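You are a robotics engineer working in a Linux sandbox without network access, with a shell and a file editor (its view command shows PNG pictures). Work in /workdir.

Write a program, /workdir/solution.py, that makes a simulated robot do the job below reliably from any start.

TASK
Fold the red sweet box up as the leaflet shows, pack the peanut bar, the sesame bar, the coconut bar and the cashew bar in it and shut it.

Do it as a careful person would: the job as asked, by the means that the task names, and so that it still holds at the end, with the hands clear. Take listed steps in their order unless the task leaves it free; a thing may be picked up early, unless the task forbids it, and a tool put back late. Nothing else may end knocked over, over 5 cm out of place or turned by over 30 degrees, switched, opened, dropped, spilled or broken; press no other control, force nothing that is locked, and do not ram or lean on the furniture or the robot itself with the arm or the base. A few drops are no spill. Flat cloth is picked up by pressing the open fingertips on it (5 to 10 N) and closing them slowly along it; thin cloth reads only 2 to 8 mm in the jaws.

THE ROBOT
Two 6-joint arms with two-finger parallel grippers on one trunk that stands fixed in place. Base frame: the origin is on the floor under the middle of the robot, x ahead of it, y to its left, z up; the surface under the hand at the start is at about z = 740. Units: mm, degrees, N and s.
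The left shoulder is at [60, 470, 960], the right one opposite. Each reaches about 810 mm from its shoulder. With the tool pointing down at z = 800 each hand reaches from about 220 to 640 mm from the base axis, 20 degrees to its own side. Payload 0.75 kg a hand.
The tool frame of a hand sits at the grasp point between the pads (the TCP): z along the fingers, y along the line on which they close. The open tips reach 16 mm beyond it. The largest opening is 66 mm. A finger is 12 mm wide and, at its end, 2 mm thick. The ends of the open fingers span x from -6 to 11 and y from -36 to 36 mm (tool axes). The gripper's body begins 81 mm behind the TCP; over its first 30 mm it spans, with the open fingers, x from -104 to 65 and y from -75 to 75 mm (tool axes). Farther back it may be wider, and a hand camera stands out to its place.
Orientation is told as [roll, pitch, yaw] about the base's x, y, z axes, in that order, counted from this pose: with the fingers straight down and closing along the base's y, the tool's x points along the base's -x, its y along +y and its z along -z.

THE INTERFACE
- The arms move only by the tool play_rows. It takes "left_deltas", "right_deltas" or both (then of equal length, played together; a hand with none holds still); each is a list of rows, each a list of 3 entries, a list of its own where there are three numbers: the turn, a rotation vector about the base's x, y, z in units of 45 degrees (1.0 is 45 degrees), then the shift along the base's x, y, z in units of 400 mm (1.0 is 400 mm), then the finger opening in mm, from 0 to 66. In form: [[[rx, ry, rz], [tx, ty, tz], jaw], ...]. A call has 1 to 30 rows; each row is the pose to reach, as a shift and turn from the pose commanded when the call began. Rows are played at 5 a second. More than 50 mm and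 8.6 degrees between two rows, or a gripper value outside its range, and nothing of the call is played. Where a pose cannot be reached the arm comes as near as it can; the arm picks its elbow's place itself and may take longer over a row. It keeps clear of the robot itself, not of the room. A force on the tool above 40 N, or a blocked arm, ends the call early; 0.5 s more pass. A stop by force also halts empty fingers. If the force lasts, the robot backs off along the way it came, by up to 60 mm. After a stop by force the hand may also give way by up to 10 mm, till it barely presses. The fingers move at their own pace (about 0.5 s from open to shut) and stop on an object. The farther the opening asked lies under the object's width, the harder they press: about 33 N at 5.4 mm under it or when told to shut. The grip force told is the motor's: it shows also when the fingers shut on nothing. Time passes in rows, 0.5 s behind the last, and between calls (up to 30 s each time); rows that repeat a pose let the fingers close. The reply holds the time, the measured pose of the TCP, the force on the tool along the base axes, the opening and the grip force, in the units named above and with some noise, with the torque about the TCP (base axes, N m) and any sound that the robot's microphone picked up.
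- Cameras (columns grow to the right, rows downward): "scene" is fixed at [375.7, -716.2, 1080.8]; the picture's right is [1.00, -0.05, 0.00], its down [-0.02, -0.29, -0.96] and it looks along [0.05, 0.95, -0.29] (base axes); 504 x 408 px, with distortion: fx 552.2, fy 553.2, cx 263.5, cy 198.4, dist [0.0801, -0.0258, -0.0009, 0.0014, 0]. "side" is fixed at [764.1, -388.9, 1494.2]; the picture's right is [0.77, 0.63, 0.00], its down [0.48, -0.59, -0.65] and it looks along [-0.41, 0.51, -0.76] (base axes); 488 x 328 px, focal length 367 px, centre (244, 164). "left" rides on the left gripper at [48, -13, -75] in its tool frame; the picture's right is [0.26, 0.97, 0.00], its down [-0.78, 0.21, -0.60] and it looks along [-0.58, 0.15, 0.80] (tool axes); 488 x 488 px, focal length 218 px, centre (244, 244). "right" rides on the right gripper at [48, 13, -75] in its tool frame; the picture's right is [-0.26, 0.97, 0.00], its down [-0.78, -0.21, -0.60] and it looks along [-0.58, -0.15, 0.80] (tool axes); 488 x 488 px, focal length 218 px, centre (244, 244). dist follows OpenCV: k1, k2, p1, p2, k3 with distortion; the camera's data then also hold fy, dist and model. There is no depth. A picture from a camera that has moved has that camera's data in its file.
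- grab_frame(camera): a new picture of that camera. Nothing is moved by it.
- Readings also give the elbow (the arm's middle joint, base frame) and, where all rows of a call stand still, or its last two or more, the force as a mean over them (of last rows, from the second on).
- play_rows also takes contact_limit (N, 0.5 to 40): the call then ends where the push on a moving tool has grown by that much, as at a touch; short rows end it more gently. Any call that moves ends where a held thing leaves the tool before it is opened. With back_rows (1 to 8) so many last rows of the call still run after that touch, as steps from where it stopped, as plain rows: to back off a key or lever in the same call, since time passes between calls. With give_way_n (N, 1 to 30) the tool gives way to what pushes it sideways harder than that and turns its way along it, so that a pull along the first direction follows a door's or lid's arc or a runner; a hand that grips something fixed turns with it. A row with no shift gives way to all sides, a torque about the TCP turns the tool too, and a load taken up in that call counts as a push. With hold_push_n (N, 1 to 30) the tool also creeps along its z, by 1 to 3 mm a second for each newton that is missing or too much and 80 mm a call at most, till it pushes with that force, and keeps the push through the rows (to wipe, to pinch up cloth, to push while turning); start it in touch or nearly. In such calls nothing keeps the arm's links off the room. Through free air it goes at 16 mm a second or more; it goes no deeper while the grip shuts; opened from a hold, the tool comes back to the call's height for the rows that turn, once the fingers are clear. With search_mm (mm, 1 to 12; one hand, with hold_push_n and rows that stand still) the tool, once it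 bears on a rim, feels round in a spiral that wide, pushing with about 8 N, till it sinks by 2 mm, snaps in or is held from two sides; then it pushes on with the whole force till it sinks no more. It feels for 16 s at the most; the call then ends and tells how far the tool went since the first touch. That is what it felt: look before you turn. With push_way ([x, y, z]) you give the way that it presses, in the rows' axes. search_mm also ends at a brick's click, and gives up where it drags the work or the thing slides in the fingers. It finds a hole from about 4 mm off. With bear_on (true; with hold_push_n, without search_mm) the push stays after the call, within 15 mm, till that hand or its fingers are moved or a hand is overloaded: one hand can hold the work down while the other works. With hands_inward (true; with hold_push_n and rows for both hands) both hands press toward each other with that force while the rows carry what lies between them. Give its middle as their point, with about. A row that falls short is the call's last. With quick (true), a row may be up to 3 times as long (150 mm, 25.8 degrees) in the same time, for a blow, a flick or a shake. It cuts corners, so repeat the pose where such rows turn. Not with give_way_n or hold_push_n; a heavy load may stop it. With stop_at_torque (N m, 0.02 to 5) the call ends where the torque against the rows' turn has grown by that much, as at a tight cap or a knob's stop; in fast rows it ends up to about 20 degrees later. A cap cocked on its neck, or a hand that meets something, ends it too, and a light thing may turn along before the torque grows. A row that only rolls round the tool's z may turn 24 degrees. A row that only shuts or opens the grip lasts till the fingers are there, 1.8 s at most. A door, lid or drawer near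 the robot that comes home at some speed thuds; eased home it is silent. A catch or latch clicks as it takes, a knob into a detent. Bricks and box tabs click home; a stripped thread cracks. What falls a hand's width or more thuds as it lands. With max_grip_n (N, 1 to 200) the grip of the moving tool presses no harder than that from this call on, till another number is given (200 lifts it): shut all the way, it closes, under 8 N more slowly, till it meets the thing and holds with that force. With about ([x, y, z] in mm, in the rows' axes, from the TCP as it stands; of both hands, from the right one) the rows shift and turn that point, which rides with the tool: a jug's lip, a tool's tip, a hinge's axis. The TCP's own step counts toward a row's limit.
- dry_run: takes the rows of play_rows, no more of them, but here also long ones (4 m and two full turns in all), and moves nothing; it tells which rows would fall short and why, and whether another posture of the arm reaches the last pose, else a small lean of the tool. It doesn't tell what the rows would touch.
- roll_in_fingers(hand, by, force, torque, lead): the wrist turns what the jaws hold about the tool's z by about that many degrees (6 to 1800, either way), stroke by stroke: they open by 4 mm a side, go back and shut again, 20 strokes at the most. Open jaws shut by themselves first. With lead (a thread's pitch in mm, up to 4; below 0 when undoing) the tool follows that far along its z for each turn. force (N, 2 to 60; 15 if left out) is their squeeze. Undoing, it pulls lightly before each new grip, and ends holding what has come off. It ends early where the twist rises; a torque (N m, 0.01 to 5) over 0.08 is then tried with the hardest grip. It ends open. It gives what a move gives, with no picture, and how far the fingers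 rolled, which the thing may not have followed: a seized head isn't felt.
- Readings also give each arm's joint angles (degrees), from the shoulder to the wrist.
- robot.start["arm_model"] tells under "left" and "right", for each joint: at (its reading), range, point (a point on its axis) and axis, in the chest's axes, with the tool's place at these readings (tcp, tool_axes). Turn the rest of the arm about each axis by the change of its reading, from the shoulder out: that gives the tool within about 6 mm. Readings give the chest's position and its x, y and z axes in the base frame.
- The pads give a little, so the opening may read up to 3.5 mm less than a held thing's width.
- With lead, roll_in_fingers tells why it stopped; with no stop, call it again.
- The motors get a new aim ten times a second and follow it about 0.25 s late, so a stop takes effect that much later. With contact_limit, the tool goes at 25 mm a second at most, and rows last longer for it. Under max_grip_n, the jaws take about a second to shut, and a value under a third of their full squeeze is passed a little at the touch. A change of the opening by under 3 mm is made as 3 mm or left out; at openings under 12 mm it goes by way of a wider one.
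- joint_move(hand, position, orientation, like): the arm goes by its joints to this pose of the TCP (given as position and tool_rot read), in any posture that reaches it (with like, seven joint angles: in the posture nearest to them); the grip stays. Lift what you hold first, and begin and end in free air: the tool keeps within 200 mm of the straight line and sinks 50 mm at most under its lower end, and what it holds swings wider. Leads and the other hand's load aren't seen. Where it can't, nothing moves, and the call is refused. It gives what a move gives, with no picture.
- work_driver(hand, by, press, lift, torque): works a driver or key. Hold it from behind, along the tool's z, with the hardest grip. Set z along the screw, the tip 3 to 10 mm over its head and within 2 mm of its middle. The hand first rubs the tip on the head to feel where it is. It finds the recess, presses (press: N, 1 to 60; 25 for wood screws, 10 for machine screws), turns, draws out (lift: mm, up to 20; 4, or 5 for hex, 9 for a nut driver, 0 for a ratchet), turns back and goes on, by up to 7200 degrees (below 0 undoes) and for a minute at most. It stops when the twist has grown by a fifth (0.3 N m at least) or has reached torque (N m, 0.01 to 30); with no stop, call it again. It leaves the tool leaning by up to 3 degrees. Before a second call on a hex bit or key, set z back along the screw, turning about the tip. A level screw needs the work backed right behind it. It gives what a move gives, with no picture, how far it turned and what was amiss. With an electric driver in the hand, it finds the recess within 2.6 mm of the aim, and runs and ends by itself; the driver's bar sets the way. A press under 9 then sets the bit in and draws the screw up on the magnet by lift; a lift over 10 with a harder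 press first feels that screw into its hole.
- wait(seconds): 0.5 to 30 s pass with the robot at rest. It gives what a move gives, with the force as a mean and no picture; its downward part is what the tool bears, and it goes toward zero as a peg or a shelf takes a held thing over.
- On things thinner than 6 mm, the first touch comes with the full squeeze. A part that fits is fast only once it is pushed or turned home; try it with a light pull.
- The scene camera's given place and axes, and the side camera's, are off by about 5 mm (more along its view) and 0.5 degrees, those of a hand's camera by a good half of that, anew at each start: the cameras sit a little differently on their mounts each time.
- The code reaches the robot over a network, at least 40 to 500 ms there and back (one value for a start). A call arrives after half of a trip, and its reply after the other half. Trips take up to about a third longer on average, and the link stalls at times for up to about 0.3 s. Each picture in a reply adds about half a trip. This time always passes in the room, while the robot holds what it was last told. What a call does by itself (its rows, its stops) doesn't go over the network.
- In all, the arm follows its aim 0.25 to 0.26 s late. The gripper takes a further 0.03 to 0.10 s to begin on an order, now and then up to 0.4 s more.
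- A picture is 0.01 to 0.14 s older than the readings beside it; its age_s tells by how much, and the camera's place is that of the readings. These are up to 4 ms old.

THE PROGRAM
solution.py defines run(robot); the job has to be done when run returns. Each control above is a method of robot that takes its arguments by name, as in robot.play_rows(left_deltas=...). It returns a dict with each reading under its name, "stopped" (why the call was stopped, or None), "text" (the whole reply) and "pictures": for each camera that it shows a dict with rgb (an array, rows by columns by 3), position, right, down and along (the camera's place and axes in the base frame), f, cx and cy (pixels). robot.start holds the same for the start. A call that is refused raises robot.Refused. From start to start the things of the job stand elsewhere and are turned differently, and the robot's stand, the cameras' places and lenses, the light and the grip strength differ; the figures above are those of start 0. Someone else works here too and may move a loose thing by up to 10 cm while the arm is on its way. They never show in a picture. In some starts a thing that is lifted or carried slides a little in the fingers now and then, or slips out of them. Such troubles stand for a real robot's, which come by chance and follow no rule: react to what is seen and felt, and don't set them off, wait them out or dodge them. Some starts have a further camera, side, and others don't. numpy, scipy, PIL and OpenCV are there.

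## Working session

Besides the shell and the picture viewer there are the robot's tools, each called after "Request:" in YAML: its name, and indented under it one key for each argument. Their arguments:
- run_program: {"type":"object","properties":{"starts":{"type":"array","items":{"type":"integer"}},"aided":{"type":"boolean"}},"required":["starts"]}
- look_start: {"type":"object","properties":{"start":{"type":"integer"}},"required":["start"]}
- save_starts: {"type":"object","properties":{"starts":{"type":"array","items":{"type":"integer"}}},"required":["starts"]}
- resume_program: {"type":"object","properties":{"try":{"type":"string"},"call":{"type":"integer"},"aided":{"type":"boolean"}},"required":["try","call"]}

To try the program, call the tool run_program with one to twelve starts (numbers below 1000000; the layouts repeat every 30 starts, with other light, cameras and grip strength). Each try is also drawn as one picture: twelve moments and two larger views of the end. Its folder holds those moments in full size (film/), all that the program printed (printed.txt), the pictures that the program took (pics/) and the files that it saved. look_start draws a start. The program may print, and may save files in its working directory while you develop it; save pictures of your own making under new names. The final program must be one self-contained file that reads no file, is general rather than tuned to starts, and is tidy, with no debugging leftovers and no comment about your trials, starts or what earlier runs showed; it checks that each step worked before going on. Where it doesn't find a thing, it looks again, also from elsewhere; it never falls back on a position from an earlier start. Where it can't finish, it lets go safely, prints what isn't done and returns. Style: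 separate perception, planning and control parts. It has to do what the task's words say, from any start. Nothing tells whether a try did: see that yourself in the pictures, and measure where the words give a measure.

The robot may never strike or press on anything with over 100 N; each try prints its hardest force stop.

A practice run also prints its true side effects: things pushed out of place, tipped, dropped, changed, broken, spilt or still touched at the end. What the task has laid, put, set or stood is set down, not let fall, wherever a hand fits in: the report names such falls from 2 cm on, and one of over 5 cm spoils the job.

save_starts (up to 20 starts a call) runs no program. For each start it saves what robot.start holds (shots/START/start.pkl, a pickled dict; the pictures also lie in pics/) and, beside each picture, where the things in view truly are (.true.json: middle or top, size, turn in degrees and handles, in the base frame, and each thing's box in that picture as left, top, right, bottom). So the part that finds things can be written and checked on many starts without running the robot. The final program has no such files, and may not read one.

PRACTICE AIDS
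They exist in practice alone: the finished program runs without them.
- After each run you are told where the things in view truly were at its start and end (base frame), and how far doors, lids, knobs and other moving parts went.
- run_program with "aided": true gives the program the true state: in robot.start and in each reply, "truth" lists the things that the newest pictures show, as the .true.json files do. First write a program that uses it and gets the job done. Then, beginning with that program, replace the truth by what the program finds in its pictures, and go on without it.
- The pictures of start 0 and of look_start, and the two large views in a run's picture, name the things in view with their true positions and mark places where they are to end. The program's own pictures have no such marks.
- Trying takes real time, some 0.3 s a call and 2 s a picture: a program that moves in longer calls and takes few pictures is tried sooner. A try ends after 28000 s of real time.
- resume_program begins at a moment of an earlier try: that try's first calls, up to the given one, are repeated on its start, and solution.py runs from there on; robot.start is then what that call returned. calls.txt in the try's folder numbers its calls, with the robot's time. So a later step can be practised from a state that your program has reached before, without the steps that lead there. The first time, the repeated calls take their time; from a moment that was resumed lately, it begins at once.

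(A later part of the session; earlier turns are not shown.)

```bash
cd /workdir && cat src/70_job*
```

```text
class Skills(Folds):
    """Adds the handling of the bars, which are soft and are gripped lightly."""

    def hover(self, name, goal):
        """Bring a hand over a bar and see it from there; returns the grasp and where the bar is."""
        bar = self.bars.pop(name)
        try:
            for _ in range(3):
                grasp = choose_grasp(self.world, bar, goal, self.room(), tried=self.tried)
                if not grasp:
                    raise Trouble(f"no hand can take the {name}")
                self.tried.append(grasp.taking(bar))
                self.bars[name] = bar
                self.travel(grasp.hand, grasp.taking(bar).shifted(45 * UP), within=4)
                del self.bars[name]
                found = find_bar([self.rig.view(grasp.hand), self.rig.view("scene")], name, bar)
                if not found:
                    raise Trouble(f"the {name} is not where it was")
                if found.off(bar) < 15:
                    return grasp, Bar(*found.p, bar.yaw + wrap(found.yaw - bar.yaw, 180))
                bar = found
            raise Trouble(f"the {name} does not lie still")
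        finally:
            self.bars[name] = bar

    def has_bar(self, hand):
        return abs(self.rig.arms[hand].gap - BAR[1]) < 6

    def lay_down(self, hand, pose):
        self.rig.move({hand: pose.shifted(3 * UP)}, 20, within=1.2)
        self.follow(hand, [pose.but(push=-3 * UP)], step=3)
        opened = pose.but(jaw=BAR[1] + 7, load=None)
        self.rig.move({hand: [opened] * 3 + [opened.shifted(60 * UP)]}, 20, max_grip_n=200)

    def move_bar(self, name, goal):
        """Take a bar and lay it down; goal() tells where, as the box is then seen."""
        rig = self.rig
        grasp, bar = self.hover(name, goal())
        hand, take, held = grasp.hand, grasp.taking(bar), grasp.holding(bar)
        rig.move({hand: [take.shifted(18 * UP), take]}, 15, within=2)
        if rig.pose(hand).at[2] > take.at[2] + 5:
            raise Trouble(f"the fingers do not get down beside the {name}")
        rig.move({hand: [take.but(jaw=0)] * 7}, free=False, max_grip_n=5)
        if not self.has_bar(hand):
            raise Trouble(f"the fingers missed the {name}")
        del self.bars[name]
        above = UP * (56 if goal().p[2] > TABLE else 28)
        try:
            rig.move({hand: held.shifted(26 * UP)}, 15)
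            self.travel(hand, grasp.laying(goal()).shifted(above), within=4)
        except Trouble:
            if self.has_bar(hand):
                self.travel(hand, held.shifted(26 * UP))
                self.lay_down(hand, held)
            raise
        if not self.has_bar(hand):
            raise Trouble(f"the {name} slipped from the fingers")
        views = [rig.view(hand), rig.view("scene")]
        carried = Bar(*rig.pose(hand).at - grasp.HEIGHT * UP, goal().yaw)
        found = find_bar(views[:1], name, carried, 0.25)
        slid = carried.R[:, 0] * (carried.R[:, 0] @ (found.p - carried.p) if found and found.off(carried) < 30 else 0)
        self.world.update(views, [])
        place = grasp.laying(goal()).shifted(-slid)
        if place.shifted(above).off(rig.goal(hand)) > 6:
            self.travel(hand, place.shifted(above), within=4)
        self.lay_down(hand, place)
        self.bars[name] = goal()

    def park(self, name, area, later):
        """Lay a bar on bare table outside the work area, from where it can be packed in the box as that is later."""
        bar, others = self.bars[name], np.vstack([BALL, *(b.outline() for n, b in self.bars.items() if n != name)])
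        hands = [hand for hand in HANDS if best_grasp(self.world, hand, bar, bar, self.room())]
        spots = [spot for spot in parking_spots(bar, (area, self.cluttered, others[:, :2]), (22, 12, 34))
                 if any(SIGN[hand] * spot.p[1] > -100 for hand in hands)]
        for spot in spots[:20]:
            if (choose_grasp(self.world, bar, spot, self.room())
                    and choose_grasp(self.world, spot, slot(later, 0), Room(later, others), 10)):
                return self.move_bar(name, lambda: spot)
        between_hands = Bar(310, 0, TABLE + CARD, 90)
        if len(hands) == 1 and self.box["right side"] < 20 and cKDTree(others).query(between_hands.outline())[0].min() > 20:
            return self.move_bar(name, lambda: between_hands)
        raise Trouble(f"there is no room to put the {name} aside")


# ======================================================================= the job

class Job:
    """The steps in their order, each looked at before the next one."""

    PARTS = ("fold the box", "pack the four bars", "shut the lid")
    SLOTS = (62, -62, 21, -21)

    def __init__(self, robot):
        self.skills = Skills(Rig(robot))
        self.stations, self.to_do = [], self.PARTS

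    @property
    def box(self):
        return self.skills.box

    def attempt(self, action, *arguments):
        """Run an action; if it goes wrong, let go.  Tells whether it ran to its end."""
        try:
            action(*arguments)
            return True
        except Trouble as trouble:
            print(f"Trouble in {action.__name__}: {trouble}")
            self.skills.let_go()
            return False

    def achieve(self, least, action, *arguments, watch=(), slack=5):
        """Repeat an action, a little more strongly each time, until the creases are seen at these angles or more.

        After the strongest action they may lack slack degrees.
        """
        def short(by=0):
            return any(self.box[name] < angle - by for name, angle in least.items())

        creases, more = [name for name in (*least, *watch) if name in PANELS], 0
        for _ in range(8):
            if more > 2 or (more and not short()):
                break
            self.make_ready()
            more += self.attempt(action, *arguments, more)
            self.skills.look(creases)
            if short():
                self.skills.look(creases, thorough=True)
        if short(slack) or not more:
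            raise Trouble("these creases do not stay folded: " + ", ".join(least))

    def make_ready(self):
        """Get the bars out of the way and the box to its place, also when someone has moved either."""
        skills, station = self.skills, self.stations[0]
        for _ in range(24):
            area = work_area(self.box, self.stations)
            near = cKDTree(area)
            in_the_way = [name for name, bar in skills.bars.items() if len(self.stations) > 1
                          and near.query(bar.outline()[:, :2])[0].min() < 10]
            if in_the_way:
                skills.let_go()
                if not self.attempt(skills.park, in_the_way[0], area, self.stations[-1].box):
                    skills.survey()
            elif not station.holds(self.box):
                skills.let_go()
                self.attempt(skills.carry if self.box["right side"] > 60 else skills.drag, station.place)
            else:
                return
            skills.look()
        raise Trouble("the box cannot be brought to a place where it can be folded")

    def fold(self):
        skills, self.stations = self.skills, stations(self.box)
        for hand in HANDS:
            self.achieve({hand + " side": 10}, skills.break_edge, hand)
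        for hand in ("right", "left"):
            self.achieve({hand + " side": 78}, skills.raise_side, hand, watch=(hand + " front ear", hand + " back ear"))
        for hand in HANDS:
            self.achieve({hand + " front ear": 62, hand + " back ear": 62}, skills.fold_ears, hand)
        del self.stations[0]
        self.achieve({"front": 13}, skills.tip_base)
        self.achieve({"curl": 45}, skills.crease_inner_wall, watch=("front", "inner"))
        self.achieve({"front": 42}, skills.raise_front, watch=("inner",))
        for _ in range(3):
            self.achieve({"front": 82}, skills.lock_front, watch=("top", "inner"))
            if skills.rig.clicked:
                break
        for name, angle in (("front", 89.3), ("top", 86), ("inner", 93), ("left side", 89), ("right side", 89),
                            ("left front ear", 89.5), ("right front ear", 89.5)):
            skills.world.expect(name, angle, 1)
        self.achieve({"back": 32}, skills.raise_back, watch=("lid", "flap"))
        del self.stations[0]
        for side in HANDS:
            self.achieve({side + " wing": 50}, skills.fold_wing, side, watch=("back", "lid"))
            self.achieve({side + " wing": 90}, skills.double_wing, side, watch=("back", "lid"))
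        self.achieve({"flap": 48}, skills.fold_flap, watch=("back", "lid"))

    def packed(self):
        """The bars that were last seen inside the box, with their places across it."""
        spots = {name: self.box.local(self.skills.bars[name].p) for name in self.skills.seen}
        return {name: v for name, (u, v, w) in spots.items() if abs(u) < 45 and abs(v) < 88 and w < 25}

    def pack(self):
        skills = self.skills
        for _ in range(12):
            packed = self.packed()
            loose = [name for name in HUES if name not in packed]
            if not loose:
                return
            if loose[0] not in skills.bars:
                skills.survey()
                if loose[0] not in skills.bars:
                    raise Trouble(f"the {loose[0]} is not to be seen")
                continue
            self.make_ready()
            v = max(self.SLOTS, key=lambda v: min([30] + [abs(v - other) for other in packed.values()]))
            moved = self.attempt(skills.move_bar, loose[0], lambda: slot(self.box, v))
            skills.look(("back", "lid"))
            if not moved or not set(self.packed()) >= {loose[0], *packed}:
                skills.survey()
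        raise Trouble("not all bars could be laid in the box")

    def run(self):
        self.skills.get_bearings()
        for k, part in enumerate((self.fold, self.pack, self.shut)):
            self.to_do = self.PARTS[k:]
            part()

    def shut(self):
        self.achieve({"back": 80, "lid": 80}, self.skills.shut_lid, watch=("flap",), slack=0)


def run(robot):
    rig = Rig(robot)
    blanks = find_blank([rig.view(name, robot.start["pictures"][name]) for name in ("scene", *HANDS)])
    job = Job(Mirror(robot) if blanks and blanks[0].p[1] > 0 else robot)
    try:
        job.run()
        print("The box is folded, packed and shut.")
    except Trouble as trouble:
        print(f"Giving up, because {trouble}. Not done: {', '.join(job.to_do)}.")
        try:
            job.skills.stand_back()
        except Trouble as further:
            print(f"A hand could not draw back: {further}")
```

```bash
cd /workdir && cat src/00_head.py src/10_models.py
```

```text
"""Fold the red sweet box as the leaflet shows, pack the four bars in it and shut it.

Parts: models (box, hand, arm), perception, control, planning, the job.
Units: mm, degrees, N.  Box axes: u towards the lid, v to the left, w up.
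"""
import cv2
import numpy as np
from scipy.ndimage import map_coordinates
from scipy.optimize import minimize
from scipy.spatial import cKDTree
from scipy.spatial.transform import Rotation

HANDS = ("left", "right")
SIGN = {"left": 1, "right": -1}
OTHER = {"left": "right", "right": "left"}
TABLE = 740.0
UP = np.array([0.0, 0.0, 1.0])
DOWNWARD = np.diag([-1.0, 1.0, -1.0])
FLIP = np.array([1.0, -1.0, 1.0])
DEG = np.pi / 180


class Trouble(Exception):
    """An action did not go as planned."""


def vec(*values):
    return np.array(values, float)


def unit(v):
    return np.asarray(v, float) / np.linalg.norm(v)


def turn(rotvec):
    """Rotation matrix of a rotation vector given in degrees."""
    return cv2.Rodrigues(np.asarray(rotvec, float) * DEG)[0]


def turn_of(R):
    """Rotation vector, in degrees, of a rotation matrix."""
    return Rotation.from_matrix(R).as_rotvec(degrees=True)


def attitude(roll, pitch, yaw):
    return turn((0, 0, yaw)) @ turn((0, pitch, 0)) @ turn((roll, 0, 0)) @ DOWNWARD


def leaning(tilt, toward, yaw=0.0):
    """Axes of a hand that points down at this yaw and then leans its wrist towards a compass angle."""
    return turn(tilt * vec(-sind(toward), cosd(toward), 0)) @ attitude(0, 0, yaw)


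def squared_up(M):
    u, _, v = np.linalg.svd(np.asarray(M, float))
    return u @ v


def skew(v):
    return np.array([[0, -v[2], v[1]], [v[2], 0, -v[0]], [-v[1], v[0], 0]])


def wrap(angle, period=360.0):
    return (angle + period / 2) % period - period / 2


def lattice(xs, ys, z):
    """Points over all pairs of these x and y, as an array of rows by columns by 3."""
    x, y = np.meshgrid(xs, ys)
    return np.stack([x, y, np.full(x.shape, float(z))], -1)


def cosd(a):
    return np.cos(a * DEG)


def sind(a):
    return np.sin(a * DEG)


# ======================================================================== models

CARD = 3.0


def blank_panels():
    """name -> (parent, point on the crease, crease axis, outline), all as the blank lies flat."""
    def strip(u0, u1, v0, v1=None):
        return [(u0, -v0), (u1, -(v1 or v0)), (u1, v1 or v0), (u0, v0)]

    panels = {
        "base": (None, (0, 0), (1, 0), strip(-62.6, 62.6, 101.5)),
        "front": ("base", (-62.6, 0), (0, 1), strip(-103.7, -62.6, 101.5)),
        "top": ("front", (-103.7, 0), (0, 1), strip(-110.4, -103.7, 98.8)),
        "inner": ("top", (-110.4, 0), (0, 1), strip(-148.5, -110.4, 96, 98.8)),
        "back": ("base", (62.6, 0), (0, -1), strip(62.6, 103.4, 101.5)),
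        "lid": ("back", (103.4, 0), (0, -1), strip(103.4, 218.9, 97.1)),
        "flap": ("lid", (218.9, 0), (0, -1), strip(218.9, 251.2, 93, 81)),
    }
    for hand, s in SIGN.items():
        def mirrored(*points):
            return [(u, s * v) for u, v in points][::s]

        panels[hand + " side"] = ("base", (0, s * 101.5), (s, 0), mirrored(
            (-59.2, 101.5), (59.2, 101.5), (59.2, 142.7), (-59.2, 142.7)))
        panels[hand + " front ear"] = (hand + " side", (-59.2, 0), (0, 1), mirrored(
            (-112.4, 104), (-59.2, 104), (-59.2, 141.2), (-92, 141.2), (-112.4, 131)))
        panels[hand + " back ear"] = (hand + " side", (59.2, 0), (0, -1), mirrored(
            (59.2, 104), (107.6, 104), (107.6, 131), (88, 141.2), (59.2, 141.2)))
        panels[hand + " wing"] = ("lid", (0, s * 97.1), (s, 0), mirrored(
            (109.5, 97.1), (211, 97.1), (199, 130.2), (147, 130.2), (132, 123.5), (119, 112.5)))
    return panels


PANELS = blank_panels()
INDEX = {name: i for i, name in enumerate(PANELS)}
OUTLINES = [np.array(panel[3], float) for panel in PANELS.values()]


def carried_by():
    """[i, j] tells whether folding crease j moves panel i."""
    table = np.zeros((len(PANELS), len(PANELS)), bool)
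    for name, i in INDEX.items():
        while name != "base":
            table[i, INDEX[name]] = True
            name = PANELS[name][0]
    return table


def rim_samples(step=4.0):
    """Rows of (panel, u, v, du, dv) along all outlines."""
    rows = []
    for i, outline in enumerate(OUTLINES):
        for a, b in zip(outline, np.roll(outline, -1, 0)):
            n = max(1, int(np.linalg.norm(b - a) / step))
            rows += [(i, *(a + (b - a) * (k + 0.5) / n), *unit(b - a)) for k in range(n)]
    return np.array(rows)


def half_spaces(outline):
    edge = np.roll(outline, -1, 0) - outline
    sides = np.c_[edge[:, 1], -edge[:, 0], np.zeros(len(edge))] / np.linalg.norm(edge, axis=1)[:, None]
    return np.vstack([sides, UP, -UP]), np.r_[(sides[:, :2] * outline).sum(1), CARD, 0]


CARRIED_BY = carried_by()
RIM = rim_samples()
RIM_PANEL = RIM[:, 0].astype(int)
SOLIDS = [half_spaces(outline) for outline in OUTLINES]
CUT = np.array([sum((normals[:-2] @ vec(u + dv, v - du, 0) < offsets[:-2]).all() for normals, offsets in SOLIDS) == 0
                for _, u, v, du, dv in RIM])


class Box:
    """The box in one state: x, y, z, two tilts and yaw of its base, then the crease angles."""

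    def __init__(self, state):
        self.state = np.array(state, float)
        self.p = self.state[:3]
        self.yaw = self.state[5]
        self.R = turn((*self.state[3:5], 0)) @ turn((0, 0, self.yaw))
        axes, origins, pivots, hinges = [], [], [], []
        for i, (parent, crease, axis, _) in enumerate(PANELS.values()):
            R, t = (axes[INDEX[parent]], origins[INDEX[parent]]) if parent else (self.R, self.p)
            crease, axis = vec(*crease, CARD / 2), vec(*axis, 0)
            fold = turn(axis * (self.state[5 + i] if parent else 0))
            pivots.append(R @ crease + t)
            hinges.append(R @ axis)
            axes.append(R @ fold)
            origins.append(t + R @ (crease - fold @ crease))
        self.axes, self.origins = np.array(axes), np.array(origins)
        self.pivots, self.hinges = np.array(pivots), np.array(hinges)

    def __getitem__(self, name):
        """A crease's angle; "curl" is that from the front wall to the inner wall, 180 when it is doubled."""
        return self["top"] + self["inner"] if name == "curl" else self.state[5 + INDEX[name]]

    def folded(self, angles):
        state = self.state.copy()
        for name, angle in angles.items():
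            state[5 + INDEX[name]] = angle
        return Box(state)

    def moved(self, x, y, yaw):
        return Box(np.r_[x, y, self.state[2:5], yaw, self.state[6:]])

    def tipped(self, wall, angle):
        """The box with its base tipped up about the crease of a wall that stays where it is."""
        pivot, spin = self.pivots[INDEX[wall]], -angle * self.hinges[INDEX[wall]]
        pose = np.r_[pivot + turn(spin) @ (self.p - pivot), self.state[3:5] + spin[:2]]
        return Box(np.r_[pose, self.state[5:]]).folded({wall: self[wall] + angle})

    def at(self, u, v, w=0.0, panel="base"):
        """Where a point given on the flat blank is now; w is 0 on the outer face."""
        return self.axes[INDEX[panel]] @ vec(u, v, w) + self.origins[INDEX[panel]]

    def local(self, points):
        return (points - self.p) @ self.R

    def rim(self, w=CARD / 2):
        """Points along the outlines of all panels."""
        flat = np.c_[RIM[:, 1:3], np.full(len(RIM), w)]
        return np.einsum("nij,nj->ni", self.axes[RIM_PANEL], flat) + self.origins[RIM_PANEL]

    def off(self, other):
        """How far any point of this box lies from the same point of the other."""
        return np.linalg.norm(self.rim() - other.rim(), axis=1).max()

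    def distances(self, points):
        """For each panel, roughly how near the nearest of these points comes to it."""
        return vec(*[((points - t) @ R @ normals.T - offsets).max(1).min()
                     for R, t, (normals, offsets) in zip(self.axes, self.origins, SOLIDS)])

    def first_hit(self, eye, rays):
        """For rays eye + t * ray: the panel met first (or -1) and its t."""
        nearest, panel = np.full(len(rays), np.inf), np.full(len(rays), -1)
        for i, (normals, offsets) in enumerate(SOLIDS):
            slope = rays @ self.axes[i] @ normals.T
            slope[np.abs(slope) < 1e-9] = 1e-9
            t = (offsets - normals @ ((eye - self.origins[i]) @ self.axes[i])) / slope
            enter, leave = np.where(slope < 0, t, -np.inf).max(1), np.where(slope > 0, t, np.inf).min(1)
            hit = (enter < leave) & (enter > 0) & (enter < nearest)
            nearest[hit], panel[hit] = enter[hit], i
        return panel, nearest


FLAT = Box(np.r_[0, 0, TABLE, np.zeros(2 + len(PANELS))])
BLANK_AREA = sum(cv2.contourArea(np.float32(outline)) for outline in OUTLINES)

TIP_X, TIP_Z = 2.8, 15.6
TIP = vec(TIP_X, 0, TIP_Z)


def shell(*sections, step=9.0):
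    """Points on a solid given by its cross-sections (z, x from, x to, y from, y to)."""
    def spaced(a, b, length):
        return np.linspace(a, b, 2 + int(length / step))

    points = []
    for a, b in zip(sections, sections[1:]):
        for z, x0, x1, y0, y1 in spaced(a, b, abs(b[0] - a[0])):
            points += [(x, y, z) for x in spaced(x0, x1, x1 - x0) for y in spaced(y0, y1, y1 - y0)
                       if x in (x0, x1) or y in (y0, y1) or z in (sections[0][0], sections[-1][0])]
    return np.array(points)


FINGER = shell((TIP_Z, -2.3, 7.9, 0, 2.4), (-25, -21, 19, 3.3, 19), (-48, -31, 28, 5, 25), (-81, -24, 20, 6, 27), step=5)
BLOCKS = [shell((z0, *section), (z1, *section), step=12) for z0, z1, *section in (
    (-77, -105, -33, 22, -75, 75), (-72, -97, 22, 65, -28, 28), (-98, -140, -105, -38, -25, 25),
    (-105, -225, -40, 28, -36, 36))]
GRIPPER = np.vstack(BLOCKS)
BALL = np.array([unit(p) for p in shell((-1, -1, 1, -1, 1), (1, -1, 1, -1, 1), step=0.6)])
STAND_FRONT, STAND_TOP, LEAFLET_FOOT = 178.0, 833.0, 598.0
SHOULDER, SHOULDER_RADIUS = vec(60, 470), 103.0

HUES = {"peanut bar": (25, 13), "sesame bar": (271, 25), "coconut bar": (130, 22), "cashew bar": (219, 22)}
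BAR, LABEL = vec(82, 34, 17), vec(60, 28)
BAR_SHELL = shell(*((z, -BAR[0] / 2, BAR[0] / 2, -BAR[1] / 2, BAR[1] / 2) for z in (0, BAR[2])), step=6)


class Bar:
    """A bar lying flat: the middle of its underside, and the direction of its length."""

    def __init__(self, x, y, z, yaw):
        self.p, self.yaw, self.R = vec(x, y, z), yaw, turn((0, 0, yaw))

    def outline(self):
        return BAR_SHELL @ self.R.T + self.p

    def off(self, other):
        return np.linalg.norm(self.p - other.p) + BAR[0] / 2 * abs(sind(self.yaw - other.yaw))


def hand_parts(jaw):
    """Points over the two fingers and the blocks of a hand with this opening, in its tool frame."""
    finger = FINGER + vec(0, jaw / 2, 0)
    return [finger, finger * vec(1, -1, 1), *BLOCKS]


def camera_mount(hand):
    """Nominal place and axes (right, down, along as columns) of a hand's camera in its tool frame."""
    s = SIGN[hand]
    axes = [[s * 0.2555, 0.9668, 0], [-0.7755, s * 0.205, -0.597], [-0.5773, s * 0.1523, 0.8022]]
    return vec(48.2, -s * 13.1, -74.4), squared_up(np.transpose(axes))


class Chain:
    """Kinematics of one arm by its readings, from the robot's own description."""

    def __init__(self, model, chest, chest_axes):
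        used = [0, 1, 3, 4, 5, 6]
        R = squared_up(np.transpose(chest_axes))
        self.at = np.array(model["at"])[used]
        self.limits = np.array(model["range"])[used].T
        self.points = np.array(model["point"])[used] @ R.T + chest
        self.axes = np.array([unit(R @ model["axis"][j]) for j in used])
        self.tcp = R @ model["tcp"] + chest
        self.tool = R @ squared_up(np.transpose(model["tool_axes"]))

    def frames(self, q):
        R, t, points, axes = np.eye(3), np.zeros(3), [], []
        for angle, point, axis in zip(q - self.at, self.points, self.axes):
            points.append(R @ point + t)
            axes.append(R @ axis)
            step = turn(axis * angle)
            t = t + R @ (point - step @ point)
            R = R @ step
        return R @ self.tcp + t, R @ self.tool, np.array(points), np.array(axes)

    def pose(self, q):
        return self.frames(q)[:2]

    def jacobian(self, q, point=None):
        """mm and degrees of a point riding on the tool, for each degree of each joint."""
        p, _, points, axes = self.frames(q)
        return np.vstack([np.cross(axes, (p if point is None else point) - points).T * DEG, axes.T])

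    def solve(self, p, R, q):
        """Joint angles near q for this pose, and by how much they miss it."""
        weight = vec(1, 1, 1, 3, 3, 3)
        for _ in range(40):
            p1, R1, points, axes = self.frames(q)
            miss = np.r_[p - p1, cv2.Rodrigues(R @ R1.T)[0].ravel() / DEG] * weight
            if np.abs(miss).max() < 0.02:
                break
            J = np.vstack([np.cross(axes, p1 - points).T * DEG, axes.T]) * weight[:, None]
            step = np.linalg.solve(J.T @ J + 0.003 * np.eye(6), J.T @ miss)
            q = np.clip(q + step * min(1, 18 / np.abs(step).max()), *self.limits)
        return q, np.linalg.norm(miss)
```

```bash
cd /workdir && cat src/20_perception.py
```

```text
# ==================================================================== perception

class View:
    """One picture with its camera.  eye and R are moved to their best estimates by World."""

    def __init__(self, name, picture):
        self.name, self.rgb = name, picture["rgb"]
        self.eye = self.told_eye = np.array(picture["position"], float)
        self.R = self.told_R = squared_up(np.transpose([picture[k] for k in ("right", "down", "along")]))
        self.focal = vec(picture["f"], picture.get("fy") or picture["f"])
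        self.centre = vec(picture["cx"], picture["cy"]) - 0.5
        self.dist = picture.get("dist")
        self.pixel = np.linalg.norm(self.eye - vec(370, 0, TABLE)) / self.focal[0]
        self.q = self.gap = None
        self.image = cv2.GaussianBlur(self.rgb.astype(np.float32), (0, 0), 0.7)
        r, g, b = cv2.split(self.image)
        self.size = vec(r.shape[1], r.shape[0])
        self.light = np.maximum(r, np.maximum(g, b))
        self.redness = r - np.maximum(g, b)
        self.red = ((self.redness > 0.22 * r + 4) & (g - b < 0.5 * self.redness)).astype(np.float32)
        self.dark = 0.27 * np.percentile(self.light, 85)
        self.clear = np.float32(self.light > self.dark)
        self.evidence = np.where(self.red > 0, 1, -self.clear)
        around = cv2.morphologyEx(np.maximum(self.redness, 0), cv2.MORPH_CLOSE, np.ones((9, 9), np.uint8))
        self.groove = np.clip((around - self.redness) / (around + 10), 0, 1) * (around > 15)

    def silhouette(self, parts):
        """A mask of the convex solids that these clouds of points span."""
        mask = np.zeros(self.red.shape, np.uint8)
        for points in parts:
            pixels = self.project(points[(points - self.eye) @ self.R[:, 2] > 15])
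            if len(pixels):
                cv2.fillConvexPoly(mask, cv2.convexHull(np.int32(pixels * 4)), 1, shift=2)
        return mask

    def cover(self, parts):
        """Take no evidence against anything from where these parts of the robot lie in the picture."""
        self.clear[cv2.dilate(self.silhouette(parts), np.ones((5, 5), np.uint8)) > 0] = 0
        self.evidence = np.where(self.red > 0, 1, -self.clear)

    def project(self, points):
        X = (points - self.eye) @ self.R
        depth = np.maximum(X[..., 2], 1e-3)
        x, y = X[..., 0] / depth, X[..., 1] / depth
        if self.dist is not None:
            k1, k2, p1, p2, k3 = self.dist
            r2 = np.minimum(x * x + y * y, 1)
            k = 1 + r2 * (k1 + r2 * (k2 + r2 * k3))
            x, y = x * k + 2 * p1 * x * y + p2 * (r2 + 2 * x * x), y * k + p1 * (r2 + 2 * y * y) + 2 * p2 * x * y
        return np.stack([x, y], -1) * self.focal + self.centre

    def rays(self, pixels):
        x = (np.asarray(pixels, float) - self.centre) / self.focal
        if self.dist is not None and x.size:
            x = cv2.undistortPoints(x.reshape(-1, 1, 2), np.eye(3), vec(*self.dist)).reshape(x.shape)
        return np.concatenate([x, np.ones(x.shape[:-1] + (1,))], -1) @ self.R.T

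    def shows(self, points, pixels, border=3):
        ahead = (points - self.eye) @ self.R[:, 2] > 25
        return ahead & (pixels > border).all(-1) & (pixels < self.size - 1 - border).all(-1)

    def read(self, image, points):
        """Values of an image where these points lie in it, and 0 for points out of the picture."""
        pixels = self.project(points)
        return sample(image, pixels) * self.shows(points, pixels)

    def colours(self):
        """Hue, saturation and brightness, all relative to the grey of the table."""
        points = lattice(np.arange(220, 600, 12), np.arange(-420, 420, 12), TABLE).reshape(-1, 3)
        rgb = np.transpose([self.read(channel, points) for channel in cv2.split(self.image)])
        grey = rgb[(rgb.max(1) > 1.3 * self.dark) & (rgb.min(1) > 0.7 * rgb.max(1))]
        grey = np.median(grey, 0) if len(grey) > 5 else np.full(3, self.dark / 0.27)
        return cv2.split(cv2.cvtColor(np.float32(self.image / grey), cv2.COLOR_RGB2HSV))

    def slope(self, points, normals):
        """Pixels along each picture normal for a shift of each point by 1 mm along x, y, z."""
        X, n = (points - self.eye) @ self.R, normals * self.focal
        return np.c_[n / X[:, 2:], -(n * X[:, :2]).sum(1) / X[:, 2] ** 2] @ self.R.T


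def sample(image, pixels):
    return map_coordinates(image, [pixels[..., 1], pixels[..., 0]], order=1, mode="nearest")


def across(view, points, tangents, inward):
    """Pixels of edge points, their picture normals pointing away from inward, and pixels per mm."""
    pixels = view.project(points)
    along = view.project(points + tangents) - pixels
    scale = np.linalg.norm(along, axis=1) + 1e-9
    normals = np.c_[along[:, 1], -along[:, 0]] / scale[:, None]
    normals *= -np.sign(((view.project(inward) - pixels) * normals).sum(1))[:, None]
    return pixels, normals, scale


def steepest_fall(profiles, allowed, steps, least):
    """Where each profile (at half-pixel steps) falls most, and whether it falls enough."""
    fall, steps = profiles[:, 4:-8] - profiles[:, 8:-4], steps[6:-6]
    score = np.where(allowed, fall, 0) * (1 - 0.3 * (steps / steps[-1]) ** 2)
    rows, j = np.arange(len(score)), score.argmax(1)
    found = (score[rows, j] > least) & (j > 0) & (j < len(steps) - 1)
    j = np.clip(j, 1, len(steps) - 2)
    a, b, c = fall[rows, j - 1], fall[rows, j], fall[rows, j + 1]
    return steps[j] + 0.25 * np.clip((a - c) / np.minimum(a - 2 * b + c, -1e-6), -2, 2), found


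def search_lines(pixels, normals, reach):
    steps = np.arange(-reach - 3, reach + 3.01, 0.5)
    return steps, pixels[:, None] + normals[:, None] * steps[None, :, None]


def in_sight(box, view, points):
    """Which of these points on the box the picture shows, unhidden by the box itself."""
    sight = points - view.eye
    unhidden = box.first_hit(view.eye, sight)[1] > 1 - 1.5 / np.linalg.norm(sight, axis=1)
    return unhidden & view.shows(points, view.project(points))


def rim_axes(box):
    """For each rim point: along the rim, into the inner face, and out of the panel."""
    axes = box.axes[RIM_PANEL]
    tangent, face = np.einsum("nij,nj->ni", axes[:, :, :2], RIM[:, 3:5]), axes[:, :, 2]
    return tangent, face, np.cross(tangent, face)


def outline_edges(box, view, reach):
    """Match the outline of the box against the red in the picture.

    Returns the panels, points, picture normals, matched pixels and weights of the matches.
    """
    outer, (tangent, face, outward) = box.rim(0), rim_axes(box)
    inner_seen = (((view.eye - outer) * face).sum(1) > CARD / 2)[:, None]
    near, far = outer + face * CARD * inner_seen, outer + face * CARD * ~inner_seen
    rim_seen = ((view.eye - outer) * outward).sum(1) > 0
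    rim_lit = (rim_seen & (outward[:, 2] > np.where(inner_seen, face, -face)[:, 2] - 0.3))[:, None]
    points = np.where(rim_lit, far, near)
    pixels, normals, scale = across(view, points, tangent, np.where(rim_lit, near, points - outward))
    dark_rim = np.where(rim_seen, np.abs(((view.project(far) - pixels) * normals).sum(1)), 0)[:, None]
    i = np.nonzero(in_sight(box, view, points) & (scale > 0.12))[0]
    for beyond in (1.0, 3.0):
        i = i[box.first_hit(view.eye, view.rays(pixels[i] + normals[i] * (dark_rim[i] + beyond)))[0] < 0]
    steps, lines = search_lines(pixels[i], normals[i], reach)
    red = sample(view.red, lines)
    behind = sample(view.clear, lines[:, 12:] + (normals[i] * dark_rim[i])[:, None])
    allowed = (red[:, :-12] > 0.5) & (red[:, 12:] < 0.5) & (behind > 0.5)
    shift, found = steepest_fall(sample(view.redness, lines), allowed, steps, 6)
    i, shift = i[found], shift[found]
    return RIM_PANEL[i], points[i], normals[i], pixels[i] + normals[i] * shift[:, None], np.minimum(1, scale[i] * 4 / 3)


def cut_rims(box, view):
    """The rim points where the picture should show the card's cut, which is not red, with red on both sides."""
    points, (tangent, face, outward) = box.rim(), rim_axes(box)
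    sight = view.eye - points
    distance = np.linalg.norm(sight, axis=1)
    width = CARD * (sight * outward).sum(1) / distance ** 2 * view.focal[0]
    pixels, normals, scale = across(view, points, tangent, points + face)
    i = np.nonzero(CUT & (width > 0.8) & (width < 8) & (scale > 0.2) & (points[:, 2] > TABLE + 6))[0]
    i = i[in_sight(box, view, points[i])]
    for side in (-1, 1):
        i = i[box.first_hit(view.eye, view.rays(pixels[i] + side * normals[i] * (width[i, None] / 2 + 2)))[0] >= 0]
    return RIM_PANEL[i], points[i], normals[i], pixels[i], np.minimum(1, scale[i])


def rim_edges(box, view, reach):
    """Match cut rims that lie before other panels against the grooves in the red; returns as outline_edges does."""
    panel, points, normals, pixels, weight = cut_rims(box, view)
    steps, lines = search_lines(pixels, normals, reach)
    groove = sample(view.groove, lines)
    peak = (groove * (1 - 0.5 * (steps / steps[-1]) ** 2)).argmax(1)
    depth = groove[np.arange(len(peak)), peak]
    share = np.maximum(groove - 0.5 * depth[:, None], 0) * (np.abs(steps - steps[peak, None]) < 4)
    shift = share @ steps / (share.sum(1) + 1e-9)
    i = (depth > 0.25) & (np.abs(shift) < reach)
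    return panel[i], points[i], normals[i], pixels[i] + normals[i] * shift[i, None], 0.5 * weight[i]


def finger_edges(view, p, R, reach):
    """Match the ends of the open fingers against the dark shapes in their own camera's picture."""
    s, points, tangents, inward = SIGN[view.name], [], [], []
    for side, near_x, far_x in ((-s, 13.7, -3.2), (s, 12.9, -5.9)):
        corners = [vec(x, side * view.gap / 2, z) for x, z in ((near_x, 0), (7.9, TIP_Z), (-2.3, TIP_Z), (far_x, 0))]
        for a, b in zip(corners, corners[1:]):
            for t in np.linspace(0.2, 0.8, 7):
                points.append(a + (b - a) * t)
                tangents.append(unit(b - a))
                inward.append(vec(TIP_X, a[1], 5))
    points = np.array(points) @ R.T + p
    pixels, normals, _ = across(view, points, np.array(tangents) @ R.T, np.array(inward) @ R.T + p)
    steps, lines = search_lines(pixels, normals, reach)
    light = sample(view.light, lines)
    allowed = (light[:, :-12] < 1.3 * view.dark) & (light[:, 12:] > 1.7 * light[:, :-12])
    shift, found = steepest_fall(-light, allowed, steps, 12)
    return points[found], normals[found], (pixels + normals * shift[:, None])[found]


def find_blank(views):
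    """The flat blank, by matching its shape to the red on the table: the best fit and the best one end for end.

    The list is empty if no blank is seen.
    """
    cell, half, fits = 5.0, 60, []
    table = lattice(np.arange(-100, 900, cell), np.arange(-700, 700, cell), TABLE + CARD)
    votes = np.float32(sum(view.read(view.evidence, table) * (0.3 if view.name in HANDS else 1) for view in views))
    for yaw in range(-180, 180, 3):
        shape = np.zeros((2 * half + 1, 2 * half + 1), np.uint8)
        for outline in OUTLINES:
            corners = outline @ turn((0, 0, yaw))[:2, :2].T / cell + half
            cv2.fillConvexPoly(shape, np.int32(corners * 16), 1, shift=4)
        pattern = 2.0 * shape - cv2.dilate(shape, np.ones((7, 7), np.uint8))
        pattern[cv2.erode(shape, np.ones((9, 9), np.uint8)) > 0] = 0.3
        score = cv2.filter2D(votes, -1, np.float32(pattern), borderType=cv2.BORDER_CONSTANT)
        k = np.unravel_index(score.argmax(), score.shape)
        fits.append((score[k], *table[k][:2], yaw))
    best = max(fits)
    blanks = [FLAT.moved(*fit[1:]) for fit in (best, max(fit for fit in fits if cosd(fit[3] - best[3]) < 0))]
    return blanks if agreement(blanks[0], views) > 0.25 * BLANK_AREA else []


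def agreement(box, views, rims=False):
    """The area of red, in square mm, that a box in this state explains, less the area where red is missing."""
    total, panels = 0.0, np.split(box.rim(), np.flatnonzero(np.diff(RIM_PANEL)) + 1)
    for view in views:
        mask = view.silhouette(panels)
        total += cv2.mean(view.evidence, mask)[0] * cv2.countNonZero(mask) * view.pixel ** 2
        if rims and view.name in HANDS:
            total += 50 * (sample(view.groove, cut_rims(box, view)[3]) - 0.15).sum()
    return total


def search_place(box, views):
    """Shift and turn the box, in ever smaller steps, for as long as it agrees better with the pictures."""
    best = agreement(box, views)
    for step in (32, 16, 8, 4):
        for _ in range(8):
            trials = [box.moved(*box.state[[0, 1, 5]] + step * way) for axis in np.diag([1, 1, 0.4]) for way in (axis, -axis)]
            scores = [agreement(trial, views) for trial in trials]
            if max(scores) < best + 40 * step:
                break
            box, best = trials[np.argmax(scores)], max(scores)
    return box


def displaced(box, views):
    """The box at another place, if the views clearly show it there; else None."""
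    found = search_place(box, views)
    return found if found.off(box) > 12 and agreement(found, views) > agreement(box, views) + 2000 else None


def search_angles(box, views, names):
    """Try each of these creases all through its range, also against the next one, and keep what agrees best."""
    guess, slots = box.state, [5 + INDEX[name] for name in names]
    axis = dict(zip(names, np.eye(len(guess))[slots]))
    ways = list(axis.values()) + [axis[a] - axis[b] for a in names for b in names
                                  if CARRIED_BY[INDEX[b], INDEX[a]] and a != b]

    def worth(state):
        return agreement(Box(state), views, rims=True) - 100 * np.log1p(((state - guess) / 10) ** 2).sum()

    state, least = guess, np.minimum(guess[slots], 0) - 13
    for steps in (np.arange(-96, 61, 6), np.arange(-9, 10, 3)):
        for way in ways:
            trials = [s for s in state + steps[:, None] * way if ((s[slots] > least) & (s[slots] < 115)).all()]
            state = max(trials, key=worth, default=state)
    return Box(state)


def flap_tucked(box, view):
    """Whether the front wall's lit top shows below a darker flap, as it does once the flap is behind the wall."""
    def shades(u, w):
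        points = lattice(u, np.linspace(-70, 70, 29), w) @ box.R.T + box.p
        red = view.read(view.red, points) > 0.5
        return np.ma.median(np.ma.array(view.read(view.light, points), mask=~red), 0).compressed()

    profile, wall = shades(np.arange(-40, -67, -1), 44), shades([-64], 22)
    if len(profile) < 10 or not len(wall):
        return True
    return (profile - np.minimum.accumulate(profile)).max() > 0.3 * (0.85 * profile.max() - wall[0])


def bar_pattern():
    """Points over a bar's top, with weights that favour colour round the label and none on it."""
    points = lattice(np.arange(-40, 40.1, 2), np.arange(-16, 16.1, 2), BAR[2]).reshape(-1, 3)
    label = np.linalg.norm(np.maximum(np.abs(points[:, :2]) - (LABEL / 2 - 6), 0), axis=1) < 6.5
    return points, np.where(label, -0.5 / label.sum(), 0.5 / (~label).sum())


BAR_TOP, BAR_WEIGHTS = bar_pattern()


def tint(view, name):
    """1 where the picture has the colour of this bar, -1 where it has not, 0 where it is too dark to tell."""
    (hue, saturation, brightness), (wanted, leeway) = view.colours(), HUES[name]
    chroma = saturation * brightness / (brightness + 0.2)
    coloured = np.clip((chroma - 0.08) / 0.14, 0, 1) * (np.abs(wrap(hue - wanted)) < leeway)
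    return cv2.GaussianBlur(np.where((view.clear == 0) & (coloured < 0.5), 0, 2 * coloured - 1), (0, 0), 0.8)


def find_bar(views, name, near=None, least=0.4):
    """The bar of this name as these views show it, or None.  near is where it should be, which is tried first."""
    tints = [tint(view, name) for view in views]

    def matches(bar):
        return vec(*[view.read(image, BAR_TOP @ bar.R.T + bar.p) @ BAR_WEIGHTS for view, image in zip(views, tints)])

    def refine(first):
        sharp = vec(*[min(2, view.focal[0] / np.linalg.norm(view.eye - first.p)) ** 2 for view in views])

        def moved(by):
            return Bar(*first.p + vec(*by[:2], 0), first.yaw + by[2])

        bar = moved(minimize(lambda by: -matches(moved(by)) @ sharp / sharp.max(), np.zeros(3), method="Nelder-Mead",
                             options={"initial_simplex": np.eye(4, 3) * vec(4, 4, 6), "xatol": 0.2, "fatol": 0.002}).x)
        return matches(bar).max(), bar

    def candidate(floor, cell=3.0):
        table = lattice(np.arange(150, 720, cell), np.arange(-650, 650, cell), floor + BAR[2])
        votes = np.float32(sum(np.maximum(view.read(image, table), 0) for view, image in zip(views, tints)))
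        best = (-np.inf,)
        for yaw in range(0, 180, 12):
            pattern = np.zeros((33, 33), np.float32)
            column, row = np.int32(np.round((BAR_TOP @ turn((0, 0, yaw)).T)[:, :2] / cell) + 16).T
            np.add.at(pattern, (row, column), BAR_WEIGHTS)
            score = cv2.filter2D(votes, -1, pattern, borderType=cv2.BORDER_CONSTANT)
            k = np.unravel_index(score.argmax(), score.shape)
            best = max(best, (score[k], *table[k][:2], floor, yaw))
        return Bar(*best[1:])

    found = [refine(near)] if near else []
    for floor in (TABLE, TABLE + CARD + BAR[2]):
        if not found or max(match for match, _ in found) < 0.65:
            found.append(refine(candidate(floor)))
    match, bar = max(found, key=lambda pair: pair[0] + 0.1 * (pair is found[0]))
    return bar if match > least else None


def on_table(views, points, middle):
    """Which points of this lattice lie within the straight lines that bound the table around y = middle."""
    square, x, y = np.ones((5, 5), np.uint8), points[0, :, 0], points[:, 0, 1]
    weights = [view.read(cv2.dilate(view.clear, square), points) for view in views]
    steps = [view.read(cv2.morphologyEx(np.log(view.light + 8), cv2.MORPH_GRADIENT, square), points) for view in views]
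    edges = (weights * np.minimum(steps, 0.3)).sum(0) / (sum(weights) + 0.3)
    lines = cv2.morphologyEx(edges, cv2.MORPH_TOPHAT, np.ones((9, 9), np.uint8))
    ends = y[(np.percentile(lines[:, (x > 280) & (x < 560)], 30, axis=1) > 0.045) & (np.abs(y - middle) > 200)]
    between = (y > max(ends[ends < middle], default=-np.inf)) & (y < min(ends[ends > middle], default=np.inf))
    front = max(x[(np.percentile(lines[between], 45, axis=0) > 0.06) & (x < 280)], default=0)
    return between[:, None] & (x > front)


def bare_table(views, points, middle):
    """Which points of this lattice some view shows as bare table: grey, evenly lit and free of edges."""
    bare = np.zeros(points.shape[:-1], bool)
    for view in views:
        _, saturation, brightness = view.colours()
        rough = cv2.morphologyEx(brightness, cv2.MORPH_GRADIENT, np.ones((5, 5), np.uint8))
        grey = (saturation < 0.14) & (brightness > 0.55) & (brightness < 1.8) & (rough < 0.18 * brightness)
        bare |= view.read(np.float32(grey), points) > 0.9
    return bare & on_table(views, points, middle)


class World:
    """One Gaussian estimate of the arms' reading errors, the cameras' mounts and the box."""

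    ARM_SPREAD = [1.2, 0.8, 0.8, 2.8, 1.8, 3.0] + [2.5] * 3 + [0.3] * 3 + [3.0] * 3 + [0.3] * 3
    PART = {"left": slice(0, 18), "right": slice(18, 36), "scene": slice(36, 42), "side": slice(42, 48),
            "box": slice(48, 53 + len(PANELS))}

    def __init__(self, chains):
        self.chains = chains
        fixed = [6.0] * 3 + [0.5] * 3
        spread = self.ARM_SPREAD * 2 + fixed * 2 + [20, 20, 0.1, 0.05, 0.05, 5] + [0.3] * (len(PANELS) - 1)
        self.x = np.zeros(len(spread))
        self.x[self.PART["box"].start + 2] = TABLE
        self.cov = np.diag(np.square(spread))

    @property
    def box(self):
        return Box(self.x[self.PART["box"]])

    def slot(self, name):
        pose = {"x": 0, "y": 1, "z": 2, "roll": 3, "pitch": 4, "yaw": 5}
        return self.PART["box"].start + (pose[name] if name in pose else 5 + INDEX[name])

    def expect(self, name, value, spread):
        """Forget what was known of one number of the box and take this guess for it."""
        i = self.slot(name)
        self.cov[i, :] = self.cov[:, i] = 0
        self.cov[i, i] = spread ** 2
        self.x[i] = value

    def spread(self, name):
        return np.sqrt(self.cov[self.slot(name), self.slot(name)])

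    def tool(self, hand, q):
        """True pose of the TCP at these joint readings."""
        x, shoulder = self.x[self.PART[hand]], self.chains[hand].points[1]
        p, R = self.chains[hand].pose(q + x[:6])
        stand = turn(x[9:12])
        return stand @ (p - shoulder) + shoulder + x[6:9], stand @ R

    def joints(self, hand, p, R, near):
        """Joint readings at which the TCP truly has this pose, and by how much they miss it."""
        x, shoulder = self.x[self.PART[hand]], self.chains[hand].points[1]
        stand = turn(x[9:12]).T
        q, miss = self.chains[hand].solve(stand @ (p - x[6:9] - shoulder) + shoulder, stand @ R, near + x[:6])
        return q - x[:6], miss

    def parts(self, hand, q, gap):
        """Clouds of points that span the fingers, the blocks of the hand, the forearm and the upper arm."""
        (p, R), joints = self.tool(hand, q), self.chains[hand].frames(q + self.x[self.PART[hand]][:6])[2]
        return [part @ R.T + p for part in hand_parts(gap)] + [
            np.vstack([joints[a] + 45 * BALL, joints[b] + 45 * BALL]) for a, b in ((4, 3), (3, 2), (2, 1))]

    def place(self, view, jitter=np.zeros(6)):
        """Put the view's camera at its best estimate; returns how that depends on the unknowns."""
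        part, D = self.PART[view.name], np.zeros((6, len(self.x)))
        x = self.x[part]
        if view.name in HANDS:
            p, R = self.tool(view.name, view.q)
            offset, axes = camera_mount(view.name)
            view.eye, view.R = p + R @ (offset + x[12:15]), R @ turn(x[15:18]) @ axes
            chain, zero = self.chains[view.name], np.zeros((3, 3))
            D[:, part] = np.hstack([chain.jacobian(view.q + x[:6], view.eye), np.block(
                [[np.eye(3), -skew(view.eye - chain.points[1]) * DEG, R, zero], [zero, np.eye(3), zero, R]])])
        else:
            view.eye, view.R = view.told_eye + x[:3], turn(x[3:]) @ view.told_R
            D[:, part] = np.eye(6)
        view.eye, view.R = view.eye + jitter[:3], turn(jitter[3:]) @ view.R
        return D

    def assume(self, box, names=(), shift=5.0):
        """Take the place of this box, and its angles at these creases, as rough guesses."""
        for name in names:
            self.expect(name, box[name], 7)
        for name, value, spread in zip(("x", "y", "yaw"), box.state[[0, 1, 5]], (shift, shift, 0.4 * shift)):
            self.expect(name, value, spread)

    def calibrate(self, blanks, scene, views):
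        """Learn all errors from views of the flat blank, starting from the one of these blanks that fits best."""
        before, results = (self.x, self.cov), []
        for blank in blanks:
            self.x, self.cov = map(np.copy, before)
            self.assume(blank, shift=15)
            self.absorb([scene], (10, 6, 3))
            for hand in HANDS:
                self.align(hand, views)
            results.append((self.absorb(views, (24, 16, 10, 6, 3, 3), fingers=True), self.x, self.cov))
        _, self.x, self.cov = max(results, key=lambda result: result[0])

    def align(self, hand, views):
        """Search coarsely for the errors of a wrist's three readings that lay the box on the red in its views."""
        wrist, box = self.x[self.PART[hand]][3:6], self.box
        views = [view for view in views if view.name == hand]

        def worth(errors):
            wrist[:] = errors
            for view in views:
                self.place(view)
            return agreement(box, views) - 10 * errors @ errors

        steps, best = np.mgrid[-1:2, -1:2, -1:2].reshape(3, -1).T, np.zeros(3)
        for step in (5, 3, 3, 2, 1):
            best = max(best + step * steps, key=worth)
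        worth(best)

    def update(self, views, names):
        """Find the box anew in these views, with any angles at these creases; returns the number of good matches.

        Several first guesses are refined, among them folds that have sprung back, and the best fit is kept.
        """
        for name in list(PANELS)[1:]:
            self.cov[self.slot(name), self.slot(name)] += float(abs(self.box[name]) > 5)
        boxes = [self.box, search_angles(self.box, views, names)]
        shifted = search_place(boxes[1], views)
        if shifted.off(boxes[1]) > 12:
            boxes += [search_angles(search_place(boxes[0], views), views, names), shifted]
        if len(names) > 1 and min(self.box[name] for name in names) > 80:
            sprung = self.box.folded({name: 0.6 * self.box[name] for name in names})
            boxes += [sprung, search_angles(sprung, views, names[-1:])]
        before, results = (self.x, self.cov), []
        for k, box in enumerate(boxes):
            if all(box.off(other) > 3 for other in boxes[:k]):
                self.x, self.cov = map(np.copy, before)
                self.assume(box, names)
                matches = self.absorb(views, (14, 8, 5, 3, 3))
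                results.append((matches + agreement(self.box, views) / 100 - 6 * k, matches, self.x, self.cov))
        _, matches, self.x, self.cov = max(results, key=lambda result: result[0])
        for view in views:
            self.place(view)
        return matches

    def absorb(self, views, reaches=(8, 5, 3, 3), fingers=False, jitter=1.0):
        """Refine all unknowns by these views; returns the number of good edge matches."""
        n, prior = len(self.x), np.r_[self.x, np.zeros(6 * len(views))]
        stiffness = np.diag(np.r_[np.zeros(n), np.tile(1 / np.square(jitter * vec(.4, .4, .4, .1, .1, .1)), len(views))])
        stiffness[:n, :n] = np.linalg.inv(self.cov)
        state = prior.copy()
        for reach in reaches:
            noise, matches = max(0.7, reach / 5), [None] * len(views)
            for _ in range(4):
                box, normal, pull, good = self.box, stiffness.copy(), stiffness @ (prior - state), 0
                for k, view in enumerate(views):
                    own = slice(n + 6 * k, n + 6 * k + 6)
                    D = self.place(view, state[own])
                    if matches[k] is None:
                        matches[k] = self._match(box, view, reach, fingers)
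                    J, miss, weight = self._linearise(box, view, D, *matches[k], len(state), own)
                    weight = weight / (1 + (miss / noise) ** 2) / (3 * noise ** 2)
                    normal += J.T @ (J * weight[:, None])
                    pull += J.T @ (weight * miss)
                    good += int((np.abs(miss) < 1).sum())
                state += np.linalg.solve(normal, pull)
                self.x = state[:n].copy()
        self.cov = np.linalg.inv(normal)[:n, :n]
        return good

    def _match(self, box, view, reach, fingers):
        panel, points, normals, pixels, weight = map(
            np.concatenate, zip(outline_edges(box, view, reach), rim_edges(box, view, min(reach, 6))))
        flat = np.einsum("ni,nij->nj", points - box.origins[panel], box.axes[panel])
        own = None
        if fingers and view.name in HANDS and view.gap > 60:
            p, R = self._tool_of(view)
            tips, tip_normals, tip_pixels = finger_edges(view, p, R, reach)
            own = (tips - p) @ R, tip_normals, tip_pixels
        return (panel, flat, normals, pixels, weight), own

    def _tool_of(self, view):
        x, (offset, axes) = self.x[self.PART[view.name]], camera_mount(view.name)
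        R = view.R @ (turn(x[15:18]) @ axes).T
        return view.eye - R @ (offset + x[12:15]), R

    def _linearise(self, box, view, D, edges, tips, size, own):
        panel, flat, normals, pixels, weight = edges
        points = np.einsum("nij,nj->ni", box.axes[panel], flat) + box.origins[panel]
        G, J, first = view.slope(points, normals), np.zeros((len(panel), size)), self.PART["box"].start
        J[:, own] = -np.c_[G, np.cross(points - view.eye, G) * DEG]
        J[:, :len(self.x)] = J[:, own] @ D
        J[:, first:first + 6] = np.c_[G, np.cross(points - box.p, G) * DEG]
        swing = (np.cross(box.hinges, points[:, None] - box.pivots) * G[:, None]).sum(2) * DEG
        J[:, first + 6:len(self.x)] = (swing * CARRIED_BY[panel])[:, 1:]
        miss = ((pixels - view.project(points)) * normals).sum(1)
        if tips is not None:
            p, R = self._tool_of(view)
            points, mount = tips[0] @ R.T + p, self.PART[view.name].start + 12
            G, K = view.slope(points, tips[1]), np.zeros((len(points), size))
            K[:, mount:mount + 6] = -np.c_[G @ R, np.cross(points - view.eye, G) @ R * DEG]
            J, weight = np.vstack([J, K]), np.r_[weight, np.ones(len(K))]
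            miss = np.r_[miss, ((tips[2] - view.project(points)) * tips[1]).sum(1)]
        return J, miss, weight
```

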